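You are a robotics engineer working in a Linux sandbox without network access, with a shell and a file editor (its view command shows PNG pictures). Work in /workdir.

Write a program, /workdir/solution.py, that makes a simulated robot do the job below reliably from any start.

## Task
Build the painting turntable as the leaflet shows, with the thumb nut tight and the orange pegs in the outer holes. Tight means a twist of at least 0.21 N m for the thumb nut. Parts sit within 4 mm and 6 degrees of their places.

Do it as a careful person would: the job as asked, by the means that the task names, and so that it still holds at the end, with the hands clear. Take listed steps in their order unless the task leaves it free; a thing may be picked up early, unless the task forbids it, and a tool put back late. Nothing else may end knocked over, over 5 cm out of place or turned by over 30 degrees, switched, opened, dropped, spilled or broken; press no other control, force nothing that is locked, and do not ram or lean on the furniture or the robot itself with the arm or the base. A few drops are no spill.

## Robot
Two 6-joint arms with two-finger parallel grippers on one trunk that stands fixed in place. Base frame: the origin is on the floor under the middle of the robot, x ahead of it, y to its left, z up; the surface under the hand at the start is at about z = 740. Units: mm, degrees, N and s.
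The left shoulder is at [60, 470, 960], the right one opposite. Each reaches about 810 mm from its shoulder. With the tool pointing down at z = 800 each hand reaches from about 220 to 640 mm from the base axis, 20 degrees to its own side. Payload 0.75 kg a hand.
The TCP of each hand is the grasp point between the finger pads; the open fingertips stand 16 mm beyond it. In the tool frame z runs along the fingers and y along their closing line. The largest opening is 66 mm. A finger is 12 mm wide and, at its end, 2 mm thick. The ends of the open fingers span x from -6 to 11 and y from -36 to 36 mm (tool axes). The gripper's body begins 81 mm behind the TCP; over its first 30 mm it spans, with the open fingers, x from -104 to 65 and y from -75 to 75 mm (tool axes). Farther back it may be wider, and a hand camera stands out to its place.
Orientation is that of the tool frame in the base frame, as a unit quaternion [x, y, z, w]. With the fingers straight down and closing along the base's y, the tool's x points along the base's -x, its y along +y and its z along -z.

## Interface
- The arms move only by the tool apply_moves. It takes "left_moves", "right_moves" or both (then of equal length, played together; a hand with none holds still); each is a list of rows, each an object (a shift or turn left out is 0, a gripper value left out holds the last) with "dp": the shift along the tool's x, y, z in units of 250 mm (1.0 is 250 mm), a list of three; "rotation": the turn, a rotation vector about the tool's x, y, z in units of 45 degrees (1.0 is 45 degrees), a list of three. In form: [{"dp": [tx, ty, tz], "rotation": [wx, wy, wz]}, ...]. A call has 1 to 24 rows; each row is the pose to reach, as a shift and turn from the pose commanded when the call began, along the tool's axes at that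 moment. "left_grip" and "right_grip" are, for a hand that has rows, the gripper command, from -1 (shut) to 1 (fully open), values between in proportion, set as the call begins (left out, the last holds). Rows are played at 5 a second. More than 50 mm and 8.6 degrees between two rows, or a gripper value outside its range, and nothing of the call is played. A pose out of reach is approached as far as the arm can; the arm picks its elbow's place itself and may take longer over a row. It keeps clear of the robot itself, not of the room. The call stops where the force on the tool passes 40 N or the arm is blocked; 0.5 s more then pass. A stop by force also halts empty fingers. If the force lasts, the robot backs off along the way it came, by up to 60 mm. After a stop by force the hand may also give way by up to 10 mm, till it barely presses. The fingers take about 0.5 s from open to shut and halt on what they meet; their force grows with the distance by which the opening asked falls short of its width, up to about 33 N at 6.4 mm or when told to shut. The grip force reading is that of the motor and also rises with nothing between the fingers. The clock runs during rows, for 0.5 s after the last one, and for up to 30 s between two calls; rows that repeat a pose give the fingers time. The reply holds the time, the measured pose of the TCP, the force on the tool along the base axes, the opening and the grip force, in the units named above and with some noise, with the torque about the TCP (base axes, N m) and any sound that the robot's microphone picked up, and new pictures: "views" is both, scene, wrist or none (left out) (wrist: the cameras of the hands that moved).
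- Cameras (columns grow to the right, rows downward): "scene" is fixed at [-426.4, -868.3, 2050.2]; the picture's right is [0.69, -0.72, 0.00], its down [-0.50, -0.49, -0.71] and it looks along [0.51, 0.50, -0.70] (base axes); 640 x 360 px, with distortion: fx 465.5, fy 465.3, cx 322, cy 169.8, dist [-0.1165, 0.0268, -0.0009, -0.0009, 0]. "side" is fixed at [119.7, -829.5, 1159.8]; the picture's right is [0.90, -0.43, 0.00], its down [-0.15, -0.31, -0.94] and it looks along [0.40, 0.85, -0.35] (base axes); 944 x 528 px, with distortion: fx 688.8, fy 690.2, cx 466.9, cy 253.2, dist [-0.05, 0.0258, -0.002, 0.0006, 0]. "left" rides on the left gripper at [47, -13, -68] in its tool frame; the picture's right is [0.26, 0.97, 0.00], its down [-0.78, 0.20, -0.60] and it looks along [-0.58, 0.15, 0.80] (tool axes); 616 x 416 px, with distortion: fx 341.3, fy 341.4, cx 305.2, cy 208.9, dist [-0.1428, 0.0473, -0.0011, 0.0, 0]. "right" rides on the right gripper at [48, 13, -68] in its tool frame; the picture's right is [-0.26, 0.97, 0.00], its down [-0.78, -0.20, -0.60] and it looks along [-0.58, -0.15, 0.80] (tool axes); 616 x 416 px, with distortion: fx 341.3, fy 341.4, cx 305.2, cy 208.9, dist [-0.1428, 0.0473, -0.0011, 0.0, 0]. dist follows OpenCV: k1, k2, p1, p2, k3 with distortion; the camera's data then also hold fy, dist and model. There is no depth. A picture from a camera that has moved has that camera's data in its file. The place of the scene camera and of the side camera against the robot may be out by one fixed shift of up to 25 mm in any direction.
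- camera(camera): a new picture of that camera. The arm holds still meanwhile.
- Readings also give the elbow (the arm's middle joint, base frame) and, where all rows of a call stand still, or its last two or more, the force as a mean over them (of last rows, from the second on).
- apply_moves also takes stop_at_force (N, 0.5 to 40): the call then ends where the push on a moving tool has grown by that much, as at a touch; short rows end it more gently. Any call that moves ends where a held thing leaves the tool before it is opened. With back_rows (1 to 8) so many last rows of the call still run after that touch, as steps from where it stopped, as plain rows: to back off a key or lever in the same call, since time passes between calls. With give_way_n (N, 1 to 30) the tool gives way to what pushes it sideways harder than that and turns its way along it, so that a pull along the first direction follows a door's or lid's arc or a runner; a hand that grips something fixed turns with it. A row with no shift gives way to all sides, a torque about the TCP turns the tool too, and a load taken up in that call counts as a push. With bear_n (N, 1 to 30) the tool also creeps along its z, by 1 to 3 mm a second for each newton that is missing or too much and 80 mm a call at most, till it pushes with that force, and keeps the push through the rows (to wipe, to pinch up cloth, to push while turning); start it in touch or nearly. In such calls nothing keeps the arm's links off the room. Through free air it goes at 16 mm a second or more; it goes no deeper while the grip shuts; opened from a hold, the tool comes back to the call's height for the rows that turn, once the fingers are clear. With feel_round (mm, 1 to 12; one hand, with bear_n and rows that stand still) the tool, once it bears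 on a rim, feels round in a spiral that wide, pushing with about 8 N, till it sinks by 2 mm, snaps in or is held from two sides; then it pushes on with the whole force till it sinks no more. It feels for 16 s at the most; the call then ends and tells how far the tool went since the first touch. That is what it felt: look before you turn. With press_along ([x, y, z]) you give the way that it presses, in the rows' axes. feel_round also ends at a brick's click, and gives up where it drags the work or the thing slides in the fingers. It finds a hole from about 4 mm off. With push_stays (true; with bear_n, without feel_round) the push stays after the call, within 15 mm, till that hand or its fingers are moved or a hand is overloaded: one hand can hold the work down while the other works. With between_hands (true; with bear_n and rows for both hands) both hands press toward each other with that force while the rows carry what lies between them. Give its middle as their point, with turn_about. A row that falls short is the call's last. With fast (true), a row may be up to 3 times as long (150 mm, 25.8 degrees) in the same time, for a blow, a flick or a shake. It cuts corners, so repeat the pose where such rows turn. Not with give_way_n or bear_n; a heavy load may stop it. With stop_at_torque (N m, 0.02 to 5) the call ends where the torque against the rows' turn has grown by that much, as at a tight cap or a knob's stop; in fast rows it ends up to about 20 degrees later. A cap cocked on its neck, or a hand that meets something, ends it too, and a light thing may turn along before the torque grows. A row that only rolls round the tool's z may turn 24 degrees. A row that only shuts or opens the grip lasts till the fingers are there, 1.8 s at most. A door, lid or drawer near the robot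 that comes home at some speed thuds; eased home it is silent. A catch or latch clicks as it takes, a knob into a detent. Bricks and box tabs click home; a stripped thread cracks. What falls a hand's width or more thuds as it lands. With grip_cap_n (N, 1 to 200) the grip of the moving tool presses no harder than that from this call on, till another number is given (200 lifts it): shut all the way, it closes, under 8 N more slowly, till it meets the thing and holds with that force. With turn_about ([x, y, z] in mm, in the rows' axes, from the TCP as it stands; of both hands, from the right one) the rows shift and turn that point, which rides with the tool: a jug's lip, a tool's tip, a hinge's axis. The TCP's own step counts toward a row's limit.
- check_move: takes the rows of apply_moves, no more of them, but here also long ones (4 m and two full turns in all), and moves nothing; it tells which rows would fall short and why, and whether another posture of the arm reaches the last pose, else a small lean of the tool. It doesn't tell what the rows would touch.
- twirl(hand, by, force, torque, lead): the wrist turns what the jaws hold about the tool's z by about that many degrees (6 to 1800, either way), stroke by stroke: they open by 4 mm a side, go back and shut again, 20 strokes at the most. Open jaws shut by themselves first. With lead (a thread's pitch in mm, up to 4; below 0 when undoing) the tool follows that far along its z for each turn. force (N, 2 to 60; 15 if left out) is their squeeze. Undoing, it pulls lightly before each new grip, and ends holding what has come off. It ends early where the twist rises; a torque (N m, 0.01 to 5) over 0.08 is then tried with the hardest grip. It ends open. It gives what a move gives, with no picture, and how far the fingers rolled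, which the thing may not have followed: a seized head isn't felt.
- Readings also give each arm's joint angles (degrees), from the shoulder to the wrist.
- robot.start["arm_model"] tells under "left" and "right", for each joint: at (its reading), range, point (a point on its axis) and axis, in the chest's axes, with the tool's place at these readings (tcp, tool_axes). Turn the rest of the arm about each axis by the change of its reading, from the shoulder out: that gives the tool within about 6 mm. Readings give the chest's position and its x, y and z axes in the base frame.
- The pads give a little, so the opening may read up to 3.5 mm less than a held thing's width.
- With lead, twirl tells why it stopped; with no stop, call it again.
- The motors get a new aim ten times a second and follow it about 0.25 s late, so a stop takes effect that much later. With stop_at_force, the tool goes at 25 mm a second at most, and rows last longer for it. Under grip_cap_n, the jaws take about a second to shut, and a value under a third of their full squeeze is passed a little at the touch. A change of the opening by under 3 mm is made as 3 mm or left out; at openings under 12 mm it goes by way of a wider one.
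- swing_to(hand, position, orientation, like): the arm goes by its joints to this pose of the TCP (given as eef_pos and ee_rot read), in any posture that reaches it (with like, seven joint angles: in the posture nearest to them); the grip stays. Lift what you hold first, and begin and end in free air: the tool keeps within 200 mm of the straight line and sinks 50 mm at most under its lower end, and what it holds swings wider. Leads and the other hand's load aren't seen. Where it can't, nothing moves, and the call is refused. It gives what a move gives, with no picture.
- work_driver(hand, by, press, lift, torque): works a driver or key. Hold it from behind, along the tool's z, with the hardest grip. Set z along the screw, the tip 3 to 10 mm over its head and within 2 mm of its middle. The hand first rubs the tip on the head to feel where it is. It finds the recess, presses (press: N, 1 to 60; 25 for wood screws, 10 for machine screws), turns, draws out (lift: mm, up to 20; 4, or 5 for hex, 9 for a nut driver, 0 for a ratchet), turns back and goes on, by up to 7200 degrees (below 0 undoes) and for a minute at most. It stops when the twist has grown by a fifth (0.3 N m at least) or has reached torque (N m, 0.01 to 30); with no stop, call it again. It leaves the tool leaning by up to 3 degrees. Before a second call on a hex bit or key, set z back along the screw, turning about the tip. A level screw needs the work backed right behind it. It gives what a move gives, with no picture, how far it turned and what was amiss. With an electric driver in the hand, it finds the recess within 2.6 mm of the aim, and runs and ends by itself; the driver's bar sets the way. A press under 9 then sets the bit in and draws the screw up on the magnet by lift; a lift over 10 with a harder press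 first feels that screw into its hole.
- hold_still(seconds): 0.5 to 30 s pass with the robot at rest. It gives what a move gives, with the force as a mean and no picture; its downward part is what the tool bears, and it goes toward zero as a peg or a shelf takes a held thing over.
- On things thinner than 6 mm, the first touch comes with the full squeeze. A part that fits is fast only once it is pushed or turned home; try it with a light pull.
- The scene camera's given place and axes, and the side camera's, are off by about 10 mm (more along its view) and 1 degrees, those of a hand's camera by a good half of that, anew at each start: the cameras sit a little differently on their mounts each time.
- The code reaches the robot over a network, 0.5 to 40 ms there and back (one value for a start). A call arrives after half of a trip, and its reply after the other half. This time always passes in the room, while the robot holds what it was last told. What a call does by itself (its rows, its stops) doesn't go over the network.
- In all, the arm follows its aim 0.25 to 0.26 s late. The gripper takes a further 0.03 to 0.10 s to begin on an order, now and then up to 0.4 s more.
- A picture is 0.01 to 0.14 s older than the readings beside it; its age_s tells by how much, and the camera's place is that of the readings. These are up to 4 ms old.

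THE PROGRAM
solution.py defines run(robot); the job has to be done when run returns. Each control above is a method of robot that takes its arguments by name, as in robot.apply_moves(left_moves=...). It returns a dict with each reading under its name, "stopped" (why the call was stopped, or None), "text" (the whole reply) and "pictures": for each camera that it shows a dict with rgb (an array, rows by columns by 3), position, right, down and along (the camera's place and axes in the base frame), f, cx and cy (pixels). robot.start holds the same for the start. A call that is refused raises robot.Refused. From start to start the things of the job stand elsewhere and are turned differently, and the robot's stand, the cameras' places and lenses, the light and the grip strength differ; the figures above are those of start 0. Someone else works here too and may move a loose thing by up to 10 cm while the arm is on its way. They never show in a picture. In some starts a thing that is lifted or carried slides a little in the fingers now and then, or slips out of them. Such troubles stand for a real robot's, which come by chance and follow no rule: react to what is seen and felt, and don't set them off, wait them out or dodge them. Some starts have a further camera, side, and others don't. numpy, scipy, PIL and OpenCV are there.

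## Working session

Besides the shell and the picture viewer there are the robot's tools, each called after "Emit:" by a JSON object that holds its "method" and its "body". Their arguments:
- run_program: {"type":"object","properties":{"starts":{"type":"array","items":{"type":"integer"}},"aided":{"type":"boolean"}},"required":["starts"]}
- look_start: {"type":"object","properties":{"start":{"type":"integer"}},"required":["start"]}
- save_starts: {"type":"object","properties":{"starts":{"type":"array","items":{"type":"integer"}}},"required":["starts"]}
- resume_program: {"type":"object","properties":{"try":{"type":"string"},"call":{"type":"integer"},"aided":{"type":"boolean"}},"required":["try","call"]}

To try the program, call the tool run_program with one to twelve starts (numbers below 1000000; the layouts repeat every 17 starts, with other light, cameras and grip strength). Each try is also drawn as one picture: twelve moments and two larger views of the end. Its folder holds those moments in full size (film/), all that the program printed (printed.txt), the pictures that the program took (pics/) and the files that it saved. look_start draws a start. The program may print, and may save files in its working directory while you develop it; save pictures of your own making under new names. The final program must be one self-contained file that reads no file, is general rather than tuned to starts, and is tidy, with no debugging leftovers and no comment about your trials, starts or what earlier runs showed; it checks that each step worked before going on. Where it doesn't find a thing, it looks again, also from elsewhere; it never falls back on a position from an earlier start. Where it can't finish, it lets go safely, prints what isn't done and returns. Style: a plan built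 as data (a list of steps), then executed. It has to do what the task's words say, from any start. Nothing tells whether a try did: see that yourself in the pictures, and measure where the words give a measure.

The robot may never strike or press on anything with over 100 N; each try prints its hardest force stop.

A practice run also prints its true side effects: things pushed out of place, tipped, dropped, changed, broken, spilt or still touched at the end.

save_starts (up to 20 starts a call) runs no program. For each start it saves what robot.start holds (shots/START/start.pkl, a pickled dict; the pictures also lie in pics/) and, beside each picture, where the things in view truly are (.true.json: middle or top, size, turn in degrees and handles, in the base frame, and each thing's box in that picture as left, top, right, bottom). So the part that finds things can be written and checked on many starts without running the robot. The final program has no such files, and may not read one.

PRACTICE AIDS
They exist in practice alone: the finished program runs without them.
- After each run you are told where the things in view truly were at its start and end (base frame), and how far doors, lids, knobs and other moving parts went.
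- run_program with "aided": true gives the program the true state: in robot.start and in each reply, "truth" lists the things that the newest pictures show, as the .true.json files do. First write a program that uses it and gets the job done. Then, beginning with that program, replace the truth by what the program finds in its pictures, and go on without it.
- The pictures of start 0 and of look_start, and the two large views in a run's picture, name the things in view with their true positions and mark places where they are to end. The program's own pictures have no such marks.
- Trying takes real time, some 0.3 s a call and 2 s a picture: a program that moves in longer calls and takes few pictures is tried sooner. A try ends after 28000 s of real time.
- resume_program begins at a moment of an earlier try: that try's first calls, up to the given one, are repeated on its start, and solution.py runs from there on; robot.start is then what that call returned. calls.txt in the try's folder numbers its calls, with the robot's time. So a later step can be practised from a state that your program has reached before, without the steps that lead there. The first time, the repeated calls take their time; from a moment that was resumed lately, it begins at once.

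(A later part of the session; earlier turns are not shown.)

```bash
cd /workdir; cat src/e_calibration.py src/f_finding.py
```

```text
# ---------------------------------------------------------------- calibration

def carried(pose):
    """Takes a small step in a frame at this pose to the same step in the outer axes."""
    turned = pose[:3, :3]
    lever = np.radians(np.cross(at(pose), turned.T).T)
    return np.block([[turned, lever], [np.zeros((3, 3)), turned]])


class Calibration:
    """Finds each joint's offset and each camera's mount from the fingers and the base."""

    JOINT_DOUBT = [1.2, 1.0, 1.0, 2.5, 2.5, 2.5]
    MOUNT_DOUBT = [7.0, 7.0, 7.0, 0.8, 0.8, 0.8]
    BASE_DOUBT = [60.0, 60.0, 2.0, 6.0]
    STRAY = np.array([0.35, 0.35, 0.35, 0.06, 0.06, 0.06])

    def __init__(self, arms):
        self.arms = arms
        self.given = [arm.mount.copy() for arm in arms]
        self.values = np.zeros(12 * len(arms))
        self.doubts = np.tile(self.JOINT_DOUBT + self.MOUNT_DOUBT, len(arms))
        self.places = []
        self.sightings = {}

    def new_place(self, pose):
        """The base stands somewhere else from now on."""
        self.places.append(shift(*pose[:2, 3], TABLE + BASE_HEIGHT) @ turn('z', yaw_of(pose)))
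        self.values = np.r_[self.values, np.zeros(4)]
        self.doubts = np.r_[self.doubts, self.BASE_DOUBT]

    def base(self, place=-1, values=None):
        values = (self.values if values is None else values)[12 * len(self.arms):].reshape(-1, 4)
        return shift(*values[place, :3]) @ self.places[place] @ turn('z', values[place, 3])

    def note(self, key, picture, place, fit, stray):
        """Keeps where the camera was against the base (or the fingers: place None)."""
        to_camera = carried(inv(picture.pose) @ fit.pose)
        spread_ = to_camera @ inv(fit.certainty + 1e-3 * np.eye(6)) @ to_camera.T
        weight = np.linalg.cholesky(inv(spread_ + np.diag(stray ** 2))).T
        self.sightings[key] = (self.arms.index(picture.arm), picture.joints, place,
                               inv(picture.pose) @ fit.pose, weight)

    def see_fingers(self, pictures):
        arm = pictures[0].arm
        for picture in pictures:
            picture.place(hide_fingers=False)
            picture.pose = arm.mount.copy()
        pose = np.eye(4)
        if arm.side not in self.sightings:
            shape, first = fingertips_shape(pictures[0].width), pictures[:1]
            for half, fineness in ((21.0, 1.5), (3.0, 0.5)):
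                steps = grid(x=(half, fineness), y=(half, fineness))
                depths = [shift(z=z) @ pose for z in spread(half, 2 * fineness)]
                pose, _ = seek(shape, depths, first, steps, fineness, pivot=np.eye(4))
        views = [(picture, fingertips_shape(picture.width)) for picture in pictures]
        fit = refine(views, pose, [3, 3, 3, 1, 0.5, 1.5], pivot=pose, reach=1.5)
        if fit.match > 0.5:
            self.note(arm.side, pictures[0], None, fit, np.array([0.1, 0.1, 0.1, 0.05, 0.05, 0.05]))
            self.solve()
        for picture in pictures:
            picture.place()
        return fit.match > 0.5

    def see_base(self, picture, swing):
        """Fits the base, which may seem to be out by this many degrees."""
        picture.place()
        pose = self.base()
        while swing > 0.5:
            fineness = max(swing / 12, 0.2)
            steps = grid(rx=(swing, fineness), ry=(swing, fineness))
            middle = shift(*at(pose))
            depths = [between(middle, shift(*at(picture.pose)), share) @ inv(middle) @ pose @ turn('z', yaw)
                      for share in spread(swing / 250, 0.02) for yaw in spread(swing / 2, 2.0)]
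            pose, _ = seek(BASE, depths, [picture], steps, 5 * fineness, pivot=picture.pose)
            doubt = [10, 10, 10, swing / 2, swing / 2, swing / 2]
            pose = refine([(picture, BASE)], pose, doubt, pivot=pose, reach=10 * fineness).pose
            swing /= 4
        fit = refine([(picture, BASE)], pose, [5, 5, 5, 2, 2, 2], pivot=pose, reach=2.5)
        self.sightings.pop(tuple(picture.joints), None)
        if fit.good(0.6, 0.25):
            self.note(tuple(picture.joints), picture, len(self.places) - 1, fit, self.STRAY)
            self.solve()
        return fit

    def agrees(self, picture):
        misses = dict(zip(self.sightings, self.misses(self.values)))
        return norm(misses.get(tuple(picture.joints), np.inf)) < 6.5

    def see_white(self, pictures):
        points = put(self.base(), cuboid(spread(75, 30), spread(75, 30), [0]))
        colours = [sample(picture.rgb, picture.project(points[picture.in_view(points)])[None])[0]
                   for picture in pictures if picture.in_view(points).any()]
        colours = np.vstack(colours).astype(float)
        colours = colours[colours.max(1) <= np.percentile(colours.max(1), 40)]
        pictures[0].arm.white = colours.mean(0) * 1.05

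    def misses(self, values):
        result = []
        for index, joints, place, seen, weight in self.sightings.values():
            own = values[12 * index:12 * index + 12]
            camera = self.given[index] @ motion(own[6:])
            if place is not None:
                tool = self.arms[index].chain(joints + own[:6])[-1]
                camera = inv(self.base(place, values)) @ tool @ camera
            result.append(weight @ step_of(seen @ camera))
        return np.array(result)

    def solve(self):
        for _ in range(2):
            misses = self.misses(self.values)
            slopes = np.stack([(self.misses(self.values + 0.01 * nudge) - misses) / 0.01
                               for nudge in np.eye(len(self.values))], 2)
            change = np.zeros(len(self.values))
            for tolerance in (1e6, 100, 30, 10, 4, 4):
                trust = 1 / (1 + np.square(misses + slopes @ change).mean(1) / tolerance)
                normal = np.einsum('n,nij,nik->jk', trust, slopes, slopes) + np.diag(self.doubts ** -2)
                pull = np.einsum('n,nij,ni->j', trust, slopes, misses) + self.values / self.doubts ** 2
                change = -np.linalg.solve(normal, pull)
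            self.values = self.values + change
        for arm, given, own in zip(self.arms, self.given, np.split(self.values, [12, 24])):
            arm.offsets, arm.mount = own[:6], given @ motion(own[6:])


# ---------------------------------------------------------------- the parts

def turns(period, step):
    return [turn('z', angle) for angle in np.arange(0, period, step)]


@dataclass(eq=False)
class Kind:
    """How parts of one kind are found and held."""
    shape: Shape
    count: int
    side: str          # the arm on whose side they lie
    top: float         # the height at which their colour shows from above
    patch: tuple       # the length and width of that patch
    stances: list      # the ways in which one may rest on the table under the patch
    alike: list = ()   # the turns after which it is the same
    width: float = 0   # between the fingers
    spots: list = ()   # where the fingertips may come down to, facing along y
    feet: tuple = ((0, 0, 0),)   # the points that must enter its seat


AS_IS = [np.eye(4)]
ROUND = turns(360, 15)
FLIPPED = shift(z=ARM_HEIGHT) @ turn('x', 180)
PEG_LYING = shift(z=8.9) @ turn('y', 98.5) @ shift(z=-PEG_HEIGHT / 2)

STRIPS = Kind(STRIP, 1, 'right', STRIP_HEIGHT, (190, 40), AS_IS)
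CROSS_ARMS = Kind(CROSS_ARM, 2, 'right', ARM_HEIGHT, (170, 22), AS_IS + [FLIPPED],
                  turns(360, 180), 22, [side @ shift(-34, 0, 2.5) for side in AS_IS + [FLIPPED]])
HUBS = Kind(HUB, 1, 'right', HUB_BODY, (58, 58), turns(90, 10),
            turns(360, 90), 58, [yaw @ shift(z=10) for yaw in turns(90, 15)])
BEARINGS = Kind(BEARING, 1, 'right', 9, (25, 25), AS_IS, ROUND, 30, [shift(z=1.5)])
NUTS = Kind(NUT, 1, 'right', NUT_HEIGHT, (31, 31), turns(30, 10), turns(360, 30), 31, [shift(-2.4, 0, 4)])
PEGS = Kind(PEG, 4, 'right', 20, (18, 18),
            AS_IS + [shift(z=7)] + [yaw @ PEG_LYING for yaw in turns(360, 20)],
            ROUND, 13, [shift(z=PEG_COLLAR + 4.5)])
PANELS = Kind(PANEL, 4, 'left', 8 + PANEL_HEIGHT, (188, 5), [shift(z=8)],
              turns(360, 180), 3, [shift(z=PANEL_HEIGHT - 22)], ((-92, 0, 0), (92, 0, 0)))
POSTS = Kind(POST, 4, 'left', POST_HEIGHT, (20, 20), turns(90, 10),
             turns(360, 90), 20, [shift(z=POST_HEIGHT - 25)])
KINDS = {kind.shape: kind for kind in (STRIPS, CROSS_ARMS, HUBS, BEARINGS, NUTS, PEGS, PANELS, POSTS)}
TURNING = (HUB, CROSS_ARM, NUT, PEG)


@dataclass(eq=False)
class Thing:
    shape: Shape
    pose: np.ndarray
    fitted: bool = False

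    @property
    def kind(self):
        return KINDS[self.shape]

    @property
    def middle(self):
        return put(self.pose, (self.shape.skin.min(0) + self.shape.skin.max(0)) / 2)


def joined(things):
    """Several things as one, in the axes of the first."""
    shape = Shape('joined')
    for thing in things:
        shape.join(thing.shape, inv(things[0].pose) @ thing.pose)
    return Thing(shape, things[0].pose)


class Bench:
    """What is known to stand on the table."""

    def __init__(self):
        self.base = Thing(BASE, shift(550, 0, TABLE + BASE_HEIGHT), fitted=True)
        self.things = [self.base, Thing(STAND, shift(z=TABLE))]

    def loose(self, shape):
        return [thing for thing in self.things if thing.shape is shape and not thing.fitted]

    def fitted(self, shape):
        return [thing for thing in self.things if thing.shape is shape and thing.fitted]

    def move_base(self, pose):
        change = pose @ inv(self.base.pose)
        for thing in self.things:
            if thing.fitted:
                thing.pose = change @ thing.pose

    def spin(self, degrees):
        """The hub has turned, with all that it carries."""
        change = self.base.pose @ turn('z', degrees) @ inv(self.base.pose)
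        for thing in self.turning():
            thing.pose = change @ thing.pose

    def turning(self):
        return [thing for shape in TURNING for thing in self.fitted(shape)]

    def standing(self):
        return [self.base] + self.fitted(POST)

    def solids(self, *without):
        """All that can hide a thing from a camera."""
        return np.vstack([NO_SOLIDS] + [thing.shape.solids_at(thing.pose) for thing in self.things
                                        if thing not in without and thing.shape not in (RACK, STAND)])

    def clearance(self, shape, pose, without=(), further=()):
        """How near a shape at this pose comes to the things on the table."""
        gap = FAR
        for thing in [*self.things, *further]:
            if thing not in without:
                relative = inv(thing.pose) @ pose
                gap = min(gap, thing.shape.gap_to(shape.points_at(relative)),
                          shape.gap_to(thing.shape.points_at(inv(relative))))
        return gap


# ---------------------------------------------------------------- finding things

CELL = 2.0
AREAS = {'right': ((200, 840), (-560, 170)), 'left': ((200, 860), (90, 560))}


def patch_filter(patch, yaw):
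    """Answers to a patch of this size and turn that stands out from its surroundings."""
    offsets = np.arange(-(patch[0] // 4) - 6, patch[0] // 4 + 7) * CELL
    x, y, _ = np.abs(put(turn('z', -yaw), cuboid(offsets, offsets, [0]))).T
    outside = np.hypot(x, y) - patch[0] / 2
    if patch[0] != patch[1]:
        outside = np.maximum(x - patch[0] / 2, y - patch[1] / 2)
    inner, rim = outside <= 0, (outside > 2) & (outside < 10)
    return np.float32(inner / inner.sum() - rim / rim.sum()).reshape(len(offsets), -1)


def candidates(kind, pictures, known):
    """The likeliest places of a kind, from its colour as seen from above."""
    xs, ys = [np.arange(*span, CELL) for span in AREAS[kind.side]]
    points = np.dstack(np.meshgrid(xs, ys, [TABLE + kind.top], indexing='ij'))
    total, weight = 0.0, 0.05
    for picture in pictures:
        unexplained = np.ones_like(picture.free)
        for thing in known:
            if thing.shape.colour == kind.shape.colour and thing.shape is not kind.shape:
                cover(unexplained, picture.project(thing.shape.points_at(thing.pose)))
        pixels = picture.project(points)
        sharpness = (300 / norm(points - at(picture.pose), axis=2)) ** 4
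        sharpness *= sample(cv2.erode(unexplained, np.ones((5, 5))), pixels)
        total = total + sharpness * sample(picture.colour(kind.shape.colour), pixels)
        weight = weight + sharpness * sample(picture.free, pixels)
    plan = np.float32(total / weight)
    yaws = [0] if kind.patch[0] == kind.patch[1] else np.arange(0, 180, min(4, kind.patch[1] / 2))
    best, best_yaw = np.full(plan.shape, -1.0), np.zeros(plan.shape)
    for yaw in yaws:
        answer = cv2.filter2D(plan, -1, patch_filter(kind.patch, yaw))
        best_yaw[answer > best] = yaw
        best = np.maximum(best, answer)
    for _ in range(kind.count + 4):
        cell = np.unravel_index(best.argmax(), best.shape)
        if best[cell] < 0.1:
            return
        place = shift(*points[cell][:2], TABLE) @ turn('z', best_yaw[cell])
        local = np.abs(put(inv(place), points))
        best[(local[..., 0] < kind.patch[0] / 2 + 8) & (local[..., 1] < kind.patch[1] / 2 + 8)] = -1
        yield place


def best_views(shape, pose, pictures, others, count=4):
    def worth(picture):
        sight = Sight(picture, shape, pose, others)
        return sight.weights.sum() / max(sight.whole, 1) * picture.scale(at(pose))
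    return sorted(pictures, key=worth, reverse=True)[:count]


RESTING = [3, 3, 1, 0.01, 0.01, 5]


def examine(shape, stances, pictures, others, half, swing=4.0, doubt=RESTING):
    """The best fit of a resting thing within half mm and swing degrees of one of the stances."""
    def steps(pose, half, swing, fineness):
        if shape in (BEARING, PEG) and abs(pose[2, 2]) > 0.9:
            swing = 0.0
        return grid(x=(half, fineness), y=(half, fineness), rz=(swing, 100 / shape.size * fineness))

    pictures = best_views(shape, stances[0], pictures, others)
    rough = sorted((seek(shape, [pose], pictures, steps(pose, half, swing, 2.0), 2.0, others)
                    for pose in stances), key=lambda found: -found[1])
    fits = []
    for pose, score in rough[:3]:
        if score > 0.8 * rough[0][1] or not fits:
            pose, _ = seek(shape, [pose], pictures, steps(pose, 3, 500 / shape.size, 1.0), 1.0, others)
            fits.append(refine([(picture, shape) for picture in pictures], pose, doubt, others, reach=1.5))
    return max(fits, key=lambda fit: (fit.match + 0.3 * fit.tint) * min(1, fit.seen / 0.4))


def find(kind, pictures, bench):
    """Adds the missing parts of a kind to the bench; returns places that may hide more."""
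    doubtful = []
    for place in candidates(kind, pictures, bench.things):
        known = [thing for thing in bench.things if thing.shape is kind.shape]
        if len(known) == kind.count:
            break
        spot = at(place) + UP * (kind.top - 2)
        if any(thing.shape.gap_to(put(inv(thing.pose), [spot])) < 6 for thing in known):
            continue
        others = bench.solids()
        stances = [place @ stance for stance in kind.stances]
        stances = [pose for pose in stances if distance_to(others, Thing(kind.shape, pose).middle[None]) > 0]
        if stances:
            swing = 4.0 if kind.patch[0] != kind.patch[1] else 0.0
            fit = examine(kind.shape, stances, pictures, others, 8.0, swing)
            fit.pose[2, 3] = min(stances, key=lambda pose: norm((pose - fit.pose)[2] * (9, 9, 9, 1)))[2, 3]
            thing = Thing(kind.shape, fit.pose)
            note('  find', kind.shape.name, fit)  # dbg
            if fit.good(0.56, 0.3, 0.3) and all(norm(thing.middle - other.middle) > 14 for other in known):
                bench.things.append(thing)
            elif fit.tint > 0.3:
                doubtful.append((fit.match + 0.3 * fit.tint, spot))
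    return [spot for _, spot in sorted(doubtful, key=lambda entry: -entry[0])]


def find_leaflet(pictures, bench):
    middle = shift(165, 0, 6 - BASE_HEIGHT) @ bench.base.pose
    pictures = best_views(LEAFLET, middle, pictures, bench.solids(), 6)
    pose, _ = seek(LEAFLET, [shift(y=y) @ middle for y in spread(100, 50)], pictures,
                   grid(x=(48, 4), y=(28, 4), rz=(9, 1.5)), 4.0, bench.solids())
    return refine([(picture, LEAFLET) for picture in pictures], pose, [5, 5, 1, 0.01, 1, 3],
                  bench.solids(), reach=5.0)
```

```bash
cd /workdir; cat src/g_handling.py src/h_building.py
```

```text
# ---------------------------------------------------------------- handling things

PINCH = np.array([2.4, 0.0, 13.0])
TILTS = (0, 12, -12, 24, -24, 36, -36, 46, -46, 56, -56)
LYING_TILTS = tuple(sign * tilt for tilt in (70, 84, 98, 112, 126) for sign in (1, -1))
HOVER = 50.0
SURVEY = {'right': [(320, -40), (330, -260), (330, -470), (560, -480), (720, -440), (720, -240), (540, -260)],
          'left': [(680, 250), (700, 400), (560, 320), (430, 390), (430, 200)]}


def hold_at(spot, tilt):
    """The tool's pose in a part's axes, with its lowest corner at the spot's height."""
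    rise = 2.8 * np.cos(np.radians(tilt)) + 5.0 * abs(np.sin(np.radians(tilt)))
    return spot @ shift(z=rise) @ turn('y', tilt) @ DOWN @ shift(*-PINCH)


def view_pose(arm, point, azimuth, slant, distance, roll):
    """The tool's pose from which the camera looks at a point."""
    camera = (shift(*point) @ turn('z', -arm.sign * azimuth) @ turn('y', -slant) @ DOWN
              @ turn('z', 90 - arm.sign * roll) @ shift(z=-distance))
    return camera @ inv(arm.mount)


@dataclass
class Load:
    thing: Thing
    pose: np.ndarray   # in the tool's axes
    width: float       # the opening that was read when it was taken


@dataclass
class Grasp:
    cost: float
    tool: np.ndarray
    opening: float


class Hands:
    """Moves the arms clear of things, and takes and sets down parts."""

    def __init__(self, robot):
        self.robot = robot
        self.arms = {side: Arm(robot, side) for side in ('right', 'left')}
        self.bench = Bench()

    def other(self, arm):
        return self.arms['left' if arm.side == 'right' else 'right']

    # -- getting about

    def bodies(self, arm, pose):
        """The hand and its load at a pose."""
        loads = [Thing(arm.load.thing.shape, pose @ arm.load.pose)] if arm.load else []
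        return [Thing(arm.hand, pose)] + loads

    def hiding(self, arm, *without):
        """All that can hide the given things from a camera while this arm is at work."""
        held = [arm.load.thing] if arm.load else []
        bodies = self.bodies(arm, arm.pose)[:1 if set(held) & set(without) else 2]
        return np.vstack([self.bench.solids(*held, *without)] + [body.shape.solids_at(body.pose) for body in bodies])

    def room(self, arm, pose):
        """How near the hand and its load come to anything at this pose."""
        other, without = self.other(arm), (arm.load.thing,) if arm.load else ()
        further = self.bodies(other, other.pose)
        return min(min(self.bench.clearance(body.shape, body.pose, without, further),
                       put(body.pose, body.shape.skin)[:, 2].min() - TABLE) for body in self.bodies(arm, pose))

    def raised(self, arm, pose, height):
        """Joint angles above a pose, drawn toward the shoulder as far as the reach needs."""
        lowest = at(pose)[2] - 16
        if arm.load:
            lowest = min(lowest, put(pose @ arm.load.pose, arm.load.thing.shape.skin)[:, 2].min())
        pose = lifted(pose, max(0.0, height - lowest))
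        inward = unit((arm.shoulder - at(pose)) * (1, 1, 0))
        for distance in range(0, 200, 8):
            joints = arm.joints_for(shift(*inward * distance) @ pose, slack=4.0)
            if joints is not None:
                return joints
        return arm.joints_for(self.rest_pose(arm))

    def travel(self, arm, pose):
        """Goes to a pose by the lowest way that keeps well clear of everything."""
        goal = arm.joints_for(pose, slack=1.5)
        if goal is None:
            raise Trouble('a place is out of reach')
        enough = min(25.0, 0.85 * self.room(arm, arm.pose), 0.85 * self.room(arm, pose))
        best = -np.inf, None
        for height in (0, 800, 870, 900, 950):
            ends = [self.raised(arm, end, height) for end in (arm.pose, pose)]
            legs = [(arm.joints, ends[0], 20.0), (*ends, 42.0), (ends[1], goal, 20.0)]
            legs = [leg for leg in legs if np.abs(leg[1] - leg[0]).max() > 0.05] or legs[-1:]
            spare = min(self.room(arm, arm.pose_at(joints))
                        - (25.0 if norm(at(arm.pose_at(joints)) - at(pose)) > 60
                           and norm(at(arm.pose_at(joints)) - at(arm.pose)) > 60 and pace > 20 else enough)
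                        for start, end, pace in legs for joints in arm.rows_to(start, end, 25.0))
            if spare > best[0]:
                best = spare, legs
            if spare >= 0:
                break
        note('  travel', arm.side, height, round(best[0], 1), round(enough, 1))  # dbg
        if best[0] < -20:
            raise Trouble('there is no free way for the %s hand' % arm.side)
        arm.follow([leg[1] for leg in best[1]], [leg[2] for leg in best[1]])
        arm.free_height = at(pose)[2]

    def rest_pose(self, arm):
        point = np.array([250, arm.sign * 440, 1020])
        return shift(*point) @ turn('z', bearing_of(point - arm.shoulder)) @ DOWN

    def park(self, arm):
        if not arm.station and norm(at(arm.pose) - at(self.rest_pose(arm))) > 30:
            self.travel(arm, self.rest_pose(arm))

    def use(self, side):
        arm = self.arms[side]
        self.park(self.other(arm))
        return arm

    def stay(self, arm):
        """The hand remains where it is, as a thing that the other must keep clear of."""
        arm.station = Thing(arm.hand, arm.pose)
        self.bench.things.append(arm.station)

    def dismiss(self, arm):
        if arm.station:
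            self.bench.things.remove(arm.station)
        arm.station = None

    def suits(self, arm, pose):
        return arm.joints_for(pose, slack=-2.0) is not None and self.room(arm, pose) > 20

    def views_of(self, arm, point, distance):
        """Reachable poses from which to look at a point, each from another side."""
        radial = -arm.sign * bearing_of(point - arm.shoulder)
        for swing, least, roll in ((0, 0, 150), (50, 25, 60), (-50, 25, 150), (0, 35, 0), (110, 20, -90)):
            for slant in range(least, 61, 5):
                pose = view_pose(arm, point, radial + swing, slant, distance, roll)
                if self.suits(arm, pose):
                    yield pose
                    break

    def lookout(self, arm, tool, clear):
        """A pose a little back from a grasp, with a good view of it."""
        pose = lifted(tool, clear + 5) @ shift(z=-25)
        return pose if arm.joints_for(pose) is not None and self.room(arm, pose) > 10 else lifted(tool, HOVER)

    def look_from(self, arm, pose):
        self.travel(arm, pose)
        return arm.look()

    # -- choosing grasps

    def rate(self, arm, tool, width, without, rise=HOVER):
        """The cost of opening or shutting the fingers at this pose, and the best opening."""
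        joints = [arm.joints_for(lifted(tool, height), slack=-2.0) for height in (0, rise)]
        if joints[0] is None or joints[1] is None or abs(tool[2, 1]) > 0.3:
            return None
        if np.abs(joints[1] - joints[0]).max() > 40:
            return None
        strain = ((max(0, 56 - joints[1][2]) / 9) ** 2 + max(0, 40 - min(joints[0][4], joints[1][4])) / 6
                  + abs(joints[0][5]) / 400)
        best = None
        for spare in (22, 12):
            opening = min(round(width + spare), round(WIDEST))
            hand = hand_shape(opening)
            gap = min(self.bench.clearance(hand, lifted(tool, height), without) for height in (4, 20, rise))
            gap = min(gap, put(tool, hand.skin[hand.skin[:, 2] < -10])[:, 2].min() - TABLE + 1)
            cost = strain + 25 / max(gap, 0.1) + 10 / spare
            if gap > 2.0 and (best is None or cost < best.cost):
                best = Grasp(cost, tool, opening)
            if gap > 8:
                break
        return best

    def cheapest(self, arm, tools, width, without, rise=HOVER):
        rated = [self.rate(arm, tool, width, without, rise) for tool in tools]
        return min(filter(None, rated), key=lambda grasp: grasp.cost, default=None)

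    def choose_grasp(self, arm, thing, places, tilts=TILTS, rise=HOVER):
        """The best way to take a thing so that it can be let go at one of the places."""
        kind, best = thing.kind, None
        for tilt in tilts:
            if best and abs(tilt) / 8 + 3 > best.cost:
                break
            for spot in kind.spots:
                hold = hold_at(spot, tilt)
                if (places[0] @ hold)[2, 2] > 0:
                    continue
                take = self.cheapest(arm, [thing.pose @ same @ hold for same in kind.alike],
                                     kind.width, (thing,))
                leave = take and self.cheapest(arm, [place @ hold for place in places], kind.width, (thing,), rise)
                if leave:
                    take.cost += leave.cost + abs(tilt) / 8
                    if best is None or take.cost < best.cost:
                        best = take
        return best

    # -- finding things

    def missing(self, side):
        return [kind for kind in KINDS.values() if kind.side == side
                and sum(thing.shape is kind.shape for thing in self.bench.things) < kind.count]

    def survey(self, arm):
        """Looks the arm's side of the table over until all its parts are known."""
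        pictures = []
        for sweep in range(3):
            for x, y in SURVEY[arm.side]:
                views = list(self.views_of(arm, np.array([x, y, TABLE + 10]), 340))
                if views:
                    pictures.append(self.look_from(arm, views[sweep % len(views)]))
            for _ in range(2):
                doubtful = [spot for kind in self.missing(arm.side) for spot in find(kind, pictures, self.bench)[:2]]
                if not self.missing(arm.side):
                    return
                for spot in doubtful:
                    for pose in list(self.views_of(arm, spot, 200))[sweep:sweep + 2]:
                        pictures.append(self.look_from(arm, pose))
            pictures = pictures[-10:]
        note('missing', [kind.shape.name for kind in self.missing(arm.side)])  # dbg

    def see_again(self, thing, pictures, half):
        """Measures a resting thing anew; False if it is not there."""
        others = self.bench.solids(thing)
        fit = examine(thing.shape, [thing.pose], pictures, others, half)
        note('  see', thing.shape.name, fit, 'moved', (at(fit.pose) - at(thing.pose)).round(1))  # dbg
        snap('see ' + thing.shape.name, pictures[-1], [(thing.shape, fit.pose)], others)  # dbg
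        if fit.sure(0.15):
            thing.pose = fit.pose
        return fit.sure(0.15)

    def lose(self, thing):
        """Forgets where a part was and gives up the present try."""
        self.bench.things.remove(thing)
        raise Trouble('the %s was not where it had been' % thing.shape.name)

    # -- taking and letting go

    def take(self, arm, thing, places, tilts=TILTS, rise=HOVER):
        """Takes a part in a way that lets it be brought to one of the places."""
        for _ in range(3):
            grasp = self.choose_grasp(arm, thing, places, tilts, rise)
            if grasp is None:
                raise Trouble('there is no way to take the %s' % thing.shape.name)
            hold, before = inv(thing.pose) @ grasp.tool, thing.pose
            note('  grasp', thing.shape.name, thing.pose, 'tool', grasp.tool, 'cost', grasp.cost, 'opening', grasp.opening)  # dbg
            clear = thing.shape.points_at(thing.pose)[:, 2].max() - put(grasp.tool, PINCH)[2] + 8
            arm.grip(grasp.opening + 20)
            pictures = [self.look_from(arm, self.lookout(arm, grasp.tool, clear))]
            if not self.see_again(thing, pictures, 10):
                self.lose(thing)
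            if norm(at(thing.pose) - at(before)) < 8:
                break
        arm.settle(lifted(thing.pose @ hold, clear), 1.0)
        if not self.see_again(thing, pictures + [arm.look()], 4):
            self.lose(thing)
        arm.grip(grasp.opening)
        arm.peck(thing.pose @ hold, clear - 8)
        error = step_of(inv(arm.pose) @ thing.pose @ hold)
        arm.grip(0)
        note('  shut', arm.width, arm.reply[arm.side + '_gripper_force'], 'error', error)  # dbg
        if not -4.5 < arm.width - thing.kind.width < 2.5 or arm.width < 0.8:
            self.let_go(arm, grasp.opening)
            self.lose(thing)
        arm.load = Load(thing, motion(error * (1, 0, 1, 0, 1, 0)) @ inv(hold), arm.width)
        self.rise(arm, 40)
        self.see_load(arm, [arm.look()])

    def rise(self, arm, height):
        """Goes straight up, as far as the arm reaches."""
        start = arm.pose
        arm.goal = arm.joints.copy()
        for number, step in enumerate(np.linspace(8, height, max(0, int(np.ceil((height - 8) / 18))) + 1)):
            if arm.joints_for(lifted(start, step), slack=1.5) is not None:
                arm.steer(lifted(start, step), 0.3 if number else 0.0)

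    def see_load(self, arm, pictures):
        """Measures how the part sits between the fingers, where it may slide and swing."""
        load, shape, tool = arm.load, arm.load.thing.shape, pictures[0].tool
        pivot, pose = tool @ shift(*PINCH), tool @ load.pose
        views, doubt = [(picture, shape) for picture in pictures], [1.5, 0.3, 1.0, 0.5, 2, 0.5]
        others = self.hiding(arm, load.thing) if pictures[1:] else NO_SOLIDS
        fit = refine(views, pose, doubt, others, pivot, 1.2)
        swung = [pivot @ turn('y', angle) @ inv(pivot) @ pose for angle in spread(18, 6)]
        found, _ = seek(shape, swung, pictures, grid(x=(6, 1), z=(8, 1), ry=(3, 1.5)), 1.0, others, pivot)
        slid = refine(views, found, doubt, others, pivot, 1.0)
        note('  load', shape.name, fit, 'change', step_of(inv(pivot) @ fit.pose @ inv(pose) @ pivot), 'or', slid.match, step_of(inv(pivot) @ slid.pose @ inv(pose) @ pivot).round(1), 'width', arm.width)  # dbg
        if slid.match > fit.match + 0.12 + 0.01 * lean_of(inv(pose) @ slid.pose):
            fit = slid
        snap('load ' + shape.name, pictures[-1], [(shape, fit.pose)], others)  # dbg
        if fit.sure(0.05):
            load.pose = inv(tool) @ fit.pose

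    def let_go(self, arm, opening):
        """Opens the fingers and draws them straight up."""
        if arm.load:
            arm.load.thing.pose = arm.pose @ arm.load.pose
        arm.load = None
        arm.grip(opening)
        self.rise(arm, 40)

    def best_place(self, arm, places, rise=HOVER):
        """Of these poses for the load, the one that the hand has most room for."""
        thing = arm.load.thing
        grasp = self.cheapest(arm, [place @ inv(arm.load.pose) for place in places], thing.kind.width, (thing,), rise)
        if grasp is None:
            raise Trouble('the %s cannot be brought to its place' % thing.shape.name)
        return grasp.tool @ arm.load.pose, grasp.opening

    def set_down(self, arm, places):
        place, opening = self.best_place(arm, places)
        tool, thing = place @ inv(arm.load.pose), arm.load.thing
        self.travel(arm, lifted(tool, 25))
        arm.settle(lifted(tool, 7), 1.2)
        arm.peck(lifted(tool, -2), 5)
        self.let_go(arm, opening)
        thing.pose = place
        self.see_again(thing, [arm.look()], 6)


# ---------------------------------------------------------------- getting ready

# Views of the base: azimuth, slant, distance and the camera's roll.
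FAR_VIEWS = [(30, 40, 340, 0), (20, 58, 380, 30), (0, 45, 300, 0), (80, 30, 300, 150), (140, 15, 230, -90),
             (100, 45, 300, -90), (60, 45, 380, -90), (60, 15, 230, -90), (-20, 45, 380, 120)]
NEAR_VIEWS = [(60, 20, 260, 0), (60, 5, 230, 150), (120, 30, 230, -90), (0, 30, 230, 60), (60, 10, 230, -90)]
WORK_X, WORK_YAW = 328.0, -7.0
LIFT = 9.0


class Preparer(Hands):
    """Calibrates the hands, finds the parts and brings the base into reach."""

    def __init__(self, robot):
        super().__init__(robot)
        self.calibration = Calibration(list(self.arms.values()))
        self.calibration.new_place(self.bench.base.pose)

    # -- calibrating

    def look_at_base(self, arm, views, swings):
        pictures, swings = [], list(swings)
        for view in views:
            pose = view_pose(arm, at(self.bench.base.pose), *view)
            if arm.joints_for(pose) is not None and self.room(arm, pose) > 20:
                pictures.append(self.look_from(arm, pose))
                if arm.side not in self.calibration.sightings:
                    arm.grip(30)
                    self.calibration.see_fingers([pictures[-1], arm.look()])
                    arm.grip(WIDEST)
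                fit = self.calibration.see_base(pictures[-1], swings[0])
                note('  base', arm.side, view, fit)  # dbg
                if fit.good(0.6, 0.25) and swings[1:]:
                    swings.pop(0)
                self.bench.move_base(self.calibration.base())
        for picture in pictures:
            if not self.calibration.agrees(picture):
                self.calibration.see_base(picture, 1.0)
        self.bench.move_base(self.calibration.base())
        note('calibrated', arm.side, self.bench.base.pose, arm.offsets, np.sqrt((self.calibration.misses(self.calibration.values) ** 2).mean(1)))  # dbg
        if sum(map(self.calibration.agrees, pictures)) < 3:
            raise Trouble('the %s camera does not find the base' % arm.side)
        return pictures

    def calibrate(self):
        pictures = []
        for side in self.arms:
            own = self.look_at_base(self.use(side), FAR_VIEWS, (14, 8, 6, 6, 4, 3))
            self.calibration.see_fingers(own)
            self.calibration.see_white(own)
            pictures += own
        for picture in pictures:
            picture.place()
        self.bench.move_base(self.calibration.base())
        self.bench.things.append(Thing(LEAFLET, find_leaflet(pictures, self.bench).pose))

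    def find_parts(self):
        for side in ('left', 'right'):
            self.survey(self.use(side))
        panels = sorted(self.bench.loose(PANEL), key=lambda panel: at(panel.pose)[1])
        middle = np.mean([at(panel.pose) for panel in panels], 0)
        self.bench.things.append(Thing(RACK, shift(*middle[:2], TABLE) @ turn('z', yaw_of(panels[0].pose))))
        for thing in self.bench.things: note('thing', thing.shape.name, thing.pose)  # dbg

    # -- moving the base

    def way_gap(self, thing, way):
        """How near a thing lies to the way that the base is slid along."""
        points = thing.shape.points_at(thing.pose) * (1, 1, 0)
        return min(BASE.gap_to(put(inv(pose), points) * (1, 1, 0) - UP) for pose in way)

    def plan_way(self):
        """Poses of the base from where it is to where both arms reach all of it."""
        start = self.bench.base.pose
        fixed = [thing for thing in self.bench.things if thing.shape in (RACK, PANEL, POST)]
        for y in range(45, -21, -5):
            goal = shift(WORK_X, y, at(start)[2]) @ turn('z', WORK_YAW)
            bend = shift(min(at(start)[0], WORK_X + 90), min(at(start)[1], y), at(start)[2])
            way = [between(a, b, share) for a, b in ((start, bend), (bend, goal))
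                   for share in np.linspace(0, 1, int(norm(at(b) - at(a)) / 7) + 2)[1:]]
            if all(self.way_gap(thing, way[::-2]) > min(12, self.way_gap(thing, [start]) - 1) for thing in fixed):
                break
        return way

    def free_places(self, arm, thing):
        """Poses for a thing, resting as it does, on a free spot near the arm."""
        drop = TABLE - put(thing.pose, thing.shape.skin)[:, 2].min()
        level = turn('z', -yaw_of(thing.pose)) @ shift(*-thing.middle[:2], drop) @ thing.pose
        spots = [shift(x, arm.sign * y) for x in range(270, 500, 25) for y in range(175, 480, 25)]
        around = block_shape('', (-45, 45), (-45, 45), (0, 30), 15.0)

        def worth(spot):
            gap = self.bench.clearance(around, lifted(spot, TABLE), (thing,))
            return gap - norm(at(spot)[:2] - (380, arm.sign * 250)) / 30
        spot = max(spots, key=worth)
        return [spot @ yaw @ level for yaw in ROUND]

    def move_aside(self, arm, thing, places):
        self.take(arm, thing, places, TILTS if abs(thing.pose[2, 2]) > 0.5 else LYING_TILTS)
        self.set_down(arm, places)

    def clear_way(self):
        way = self.plan_way()
        note('way', way[-1])  # dbg
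        for thing in list(self.bench.things):
            if thing.shape in (BEARING, HUB, NUT, PEG, CROSS_ARM):
                if self.way_gap(thing, way) < min(18, self.way_gap(thing, [self.bench.base.pose]) - 2):
                    arm = self.use('right')
                    self.move_aside(arm, thing, self.free_places(arm, thing))

    def draw_base(self):
        """Takes the base by its pin, bears most of its weight and slides it nearer."""
        arm, base, way = self.use('right'), self.bench.base, self.plan_way()
        start, width = base.pose, 10
        best = np.inf, None
        for tilt, yaw in itertools.product(range(12, 58, 4), range(-15, 90, 8)):
            hold, cost = turn('z', yaw) @ hold_at(shift(z=5), -tilt), tilt / 8
            for pose in [start] + way[::-6]:
                grasp = cost < best[0] and self.rate(arm, pose @ hold, width, (base,))
                cost = max(cost, tilt / 8 + grasp.cost) if grasp else np.inf
            best = min(best, (cost, hold), key=lambda entry: entry[0])
        hold = best[1]
        if hold is None:
            raise Trouble('the pin of the base is out of reach')
        note('hold', start @ hold)  # dbg
        arm.grip(width + 24)
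        self.travel(arm, lifted(start @ hold, HOVER))
        arm.settle(lifted(start @ hold, PIN_HEIGHT), 1.0)
        arm.peck(start @ hold, PIN_HEIGHT - 8)
        arm.grip(0)
        note('  shut', arm.width)  # dbg
        taken, pin = arm.pose, put(inv(arm.pose), at(start) + UP * 10)
        pull = unit(at(way[-1]) - at(start)) * 2.5
        for share in (0.5, 1.0):
            arm.steer(taken, force=share * (pull + UP * LIFT))
        for pose in way + way[-1:] * 3:
            for _ in range(6):
                here = put(arm.pose, pin) * (1, 1, 0)
                lag = at(pose) * (1, 1, 0) - here
                twist = wrap(yaw_of(pose) - yaw_of(arm.pose @ inv(taken) @ start))
                note('    drag', here, lag, twist, (arm.command - arm.joints).round(1), arm.force, arm.width, put(arm.pose, pin)[2])  # dbg
                arm.tug(shift(*here + 0.6 * lag) @ turn('z', 0.4 * twist) @ shift(*-here) @ arm.pose)
                if norm(lag) < 14:
                    break
            else:
                raise Trouble('the base does not slide')
        arm.relax()
        yaw = yaw_of(arm.pose @ inv(taken) @ start)
        self.bench.move_base(shift(*put(arm.pose, pin)[:2], at(start)[2]) @ turn('z', yaw))
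        note('dragged', base.pose)  # dbg
        self.let_go(arm, width + 24)

    def measure_base(self):
        self.calibration.new_place(self.bench.base.pose)
        for side, swings in (('right', (14, 3, 2)), ('left', (4, 2))):
            arm = self.use(side)
            arm.grip(WIDEST)
            self.look_at_base(arm, NEAR_VIEWS, swings)
```

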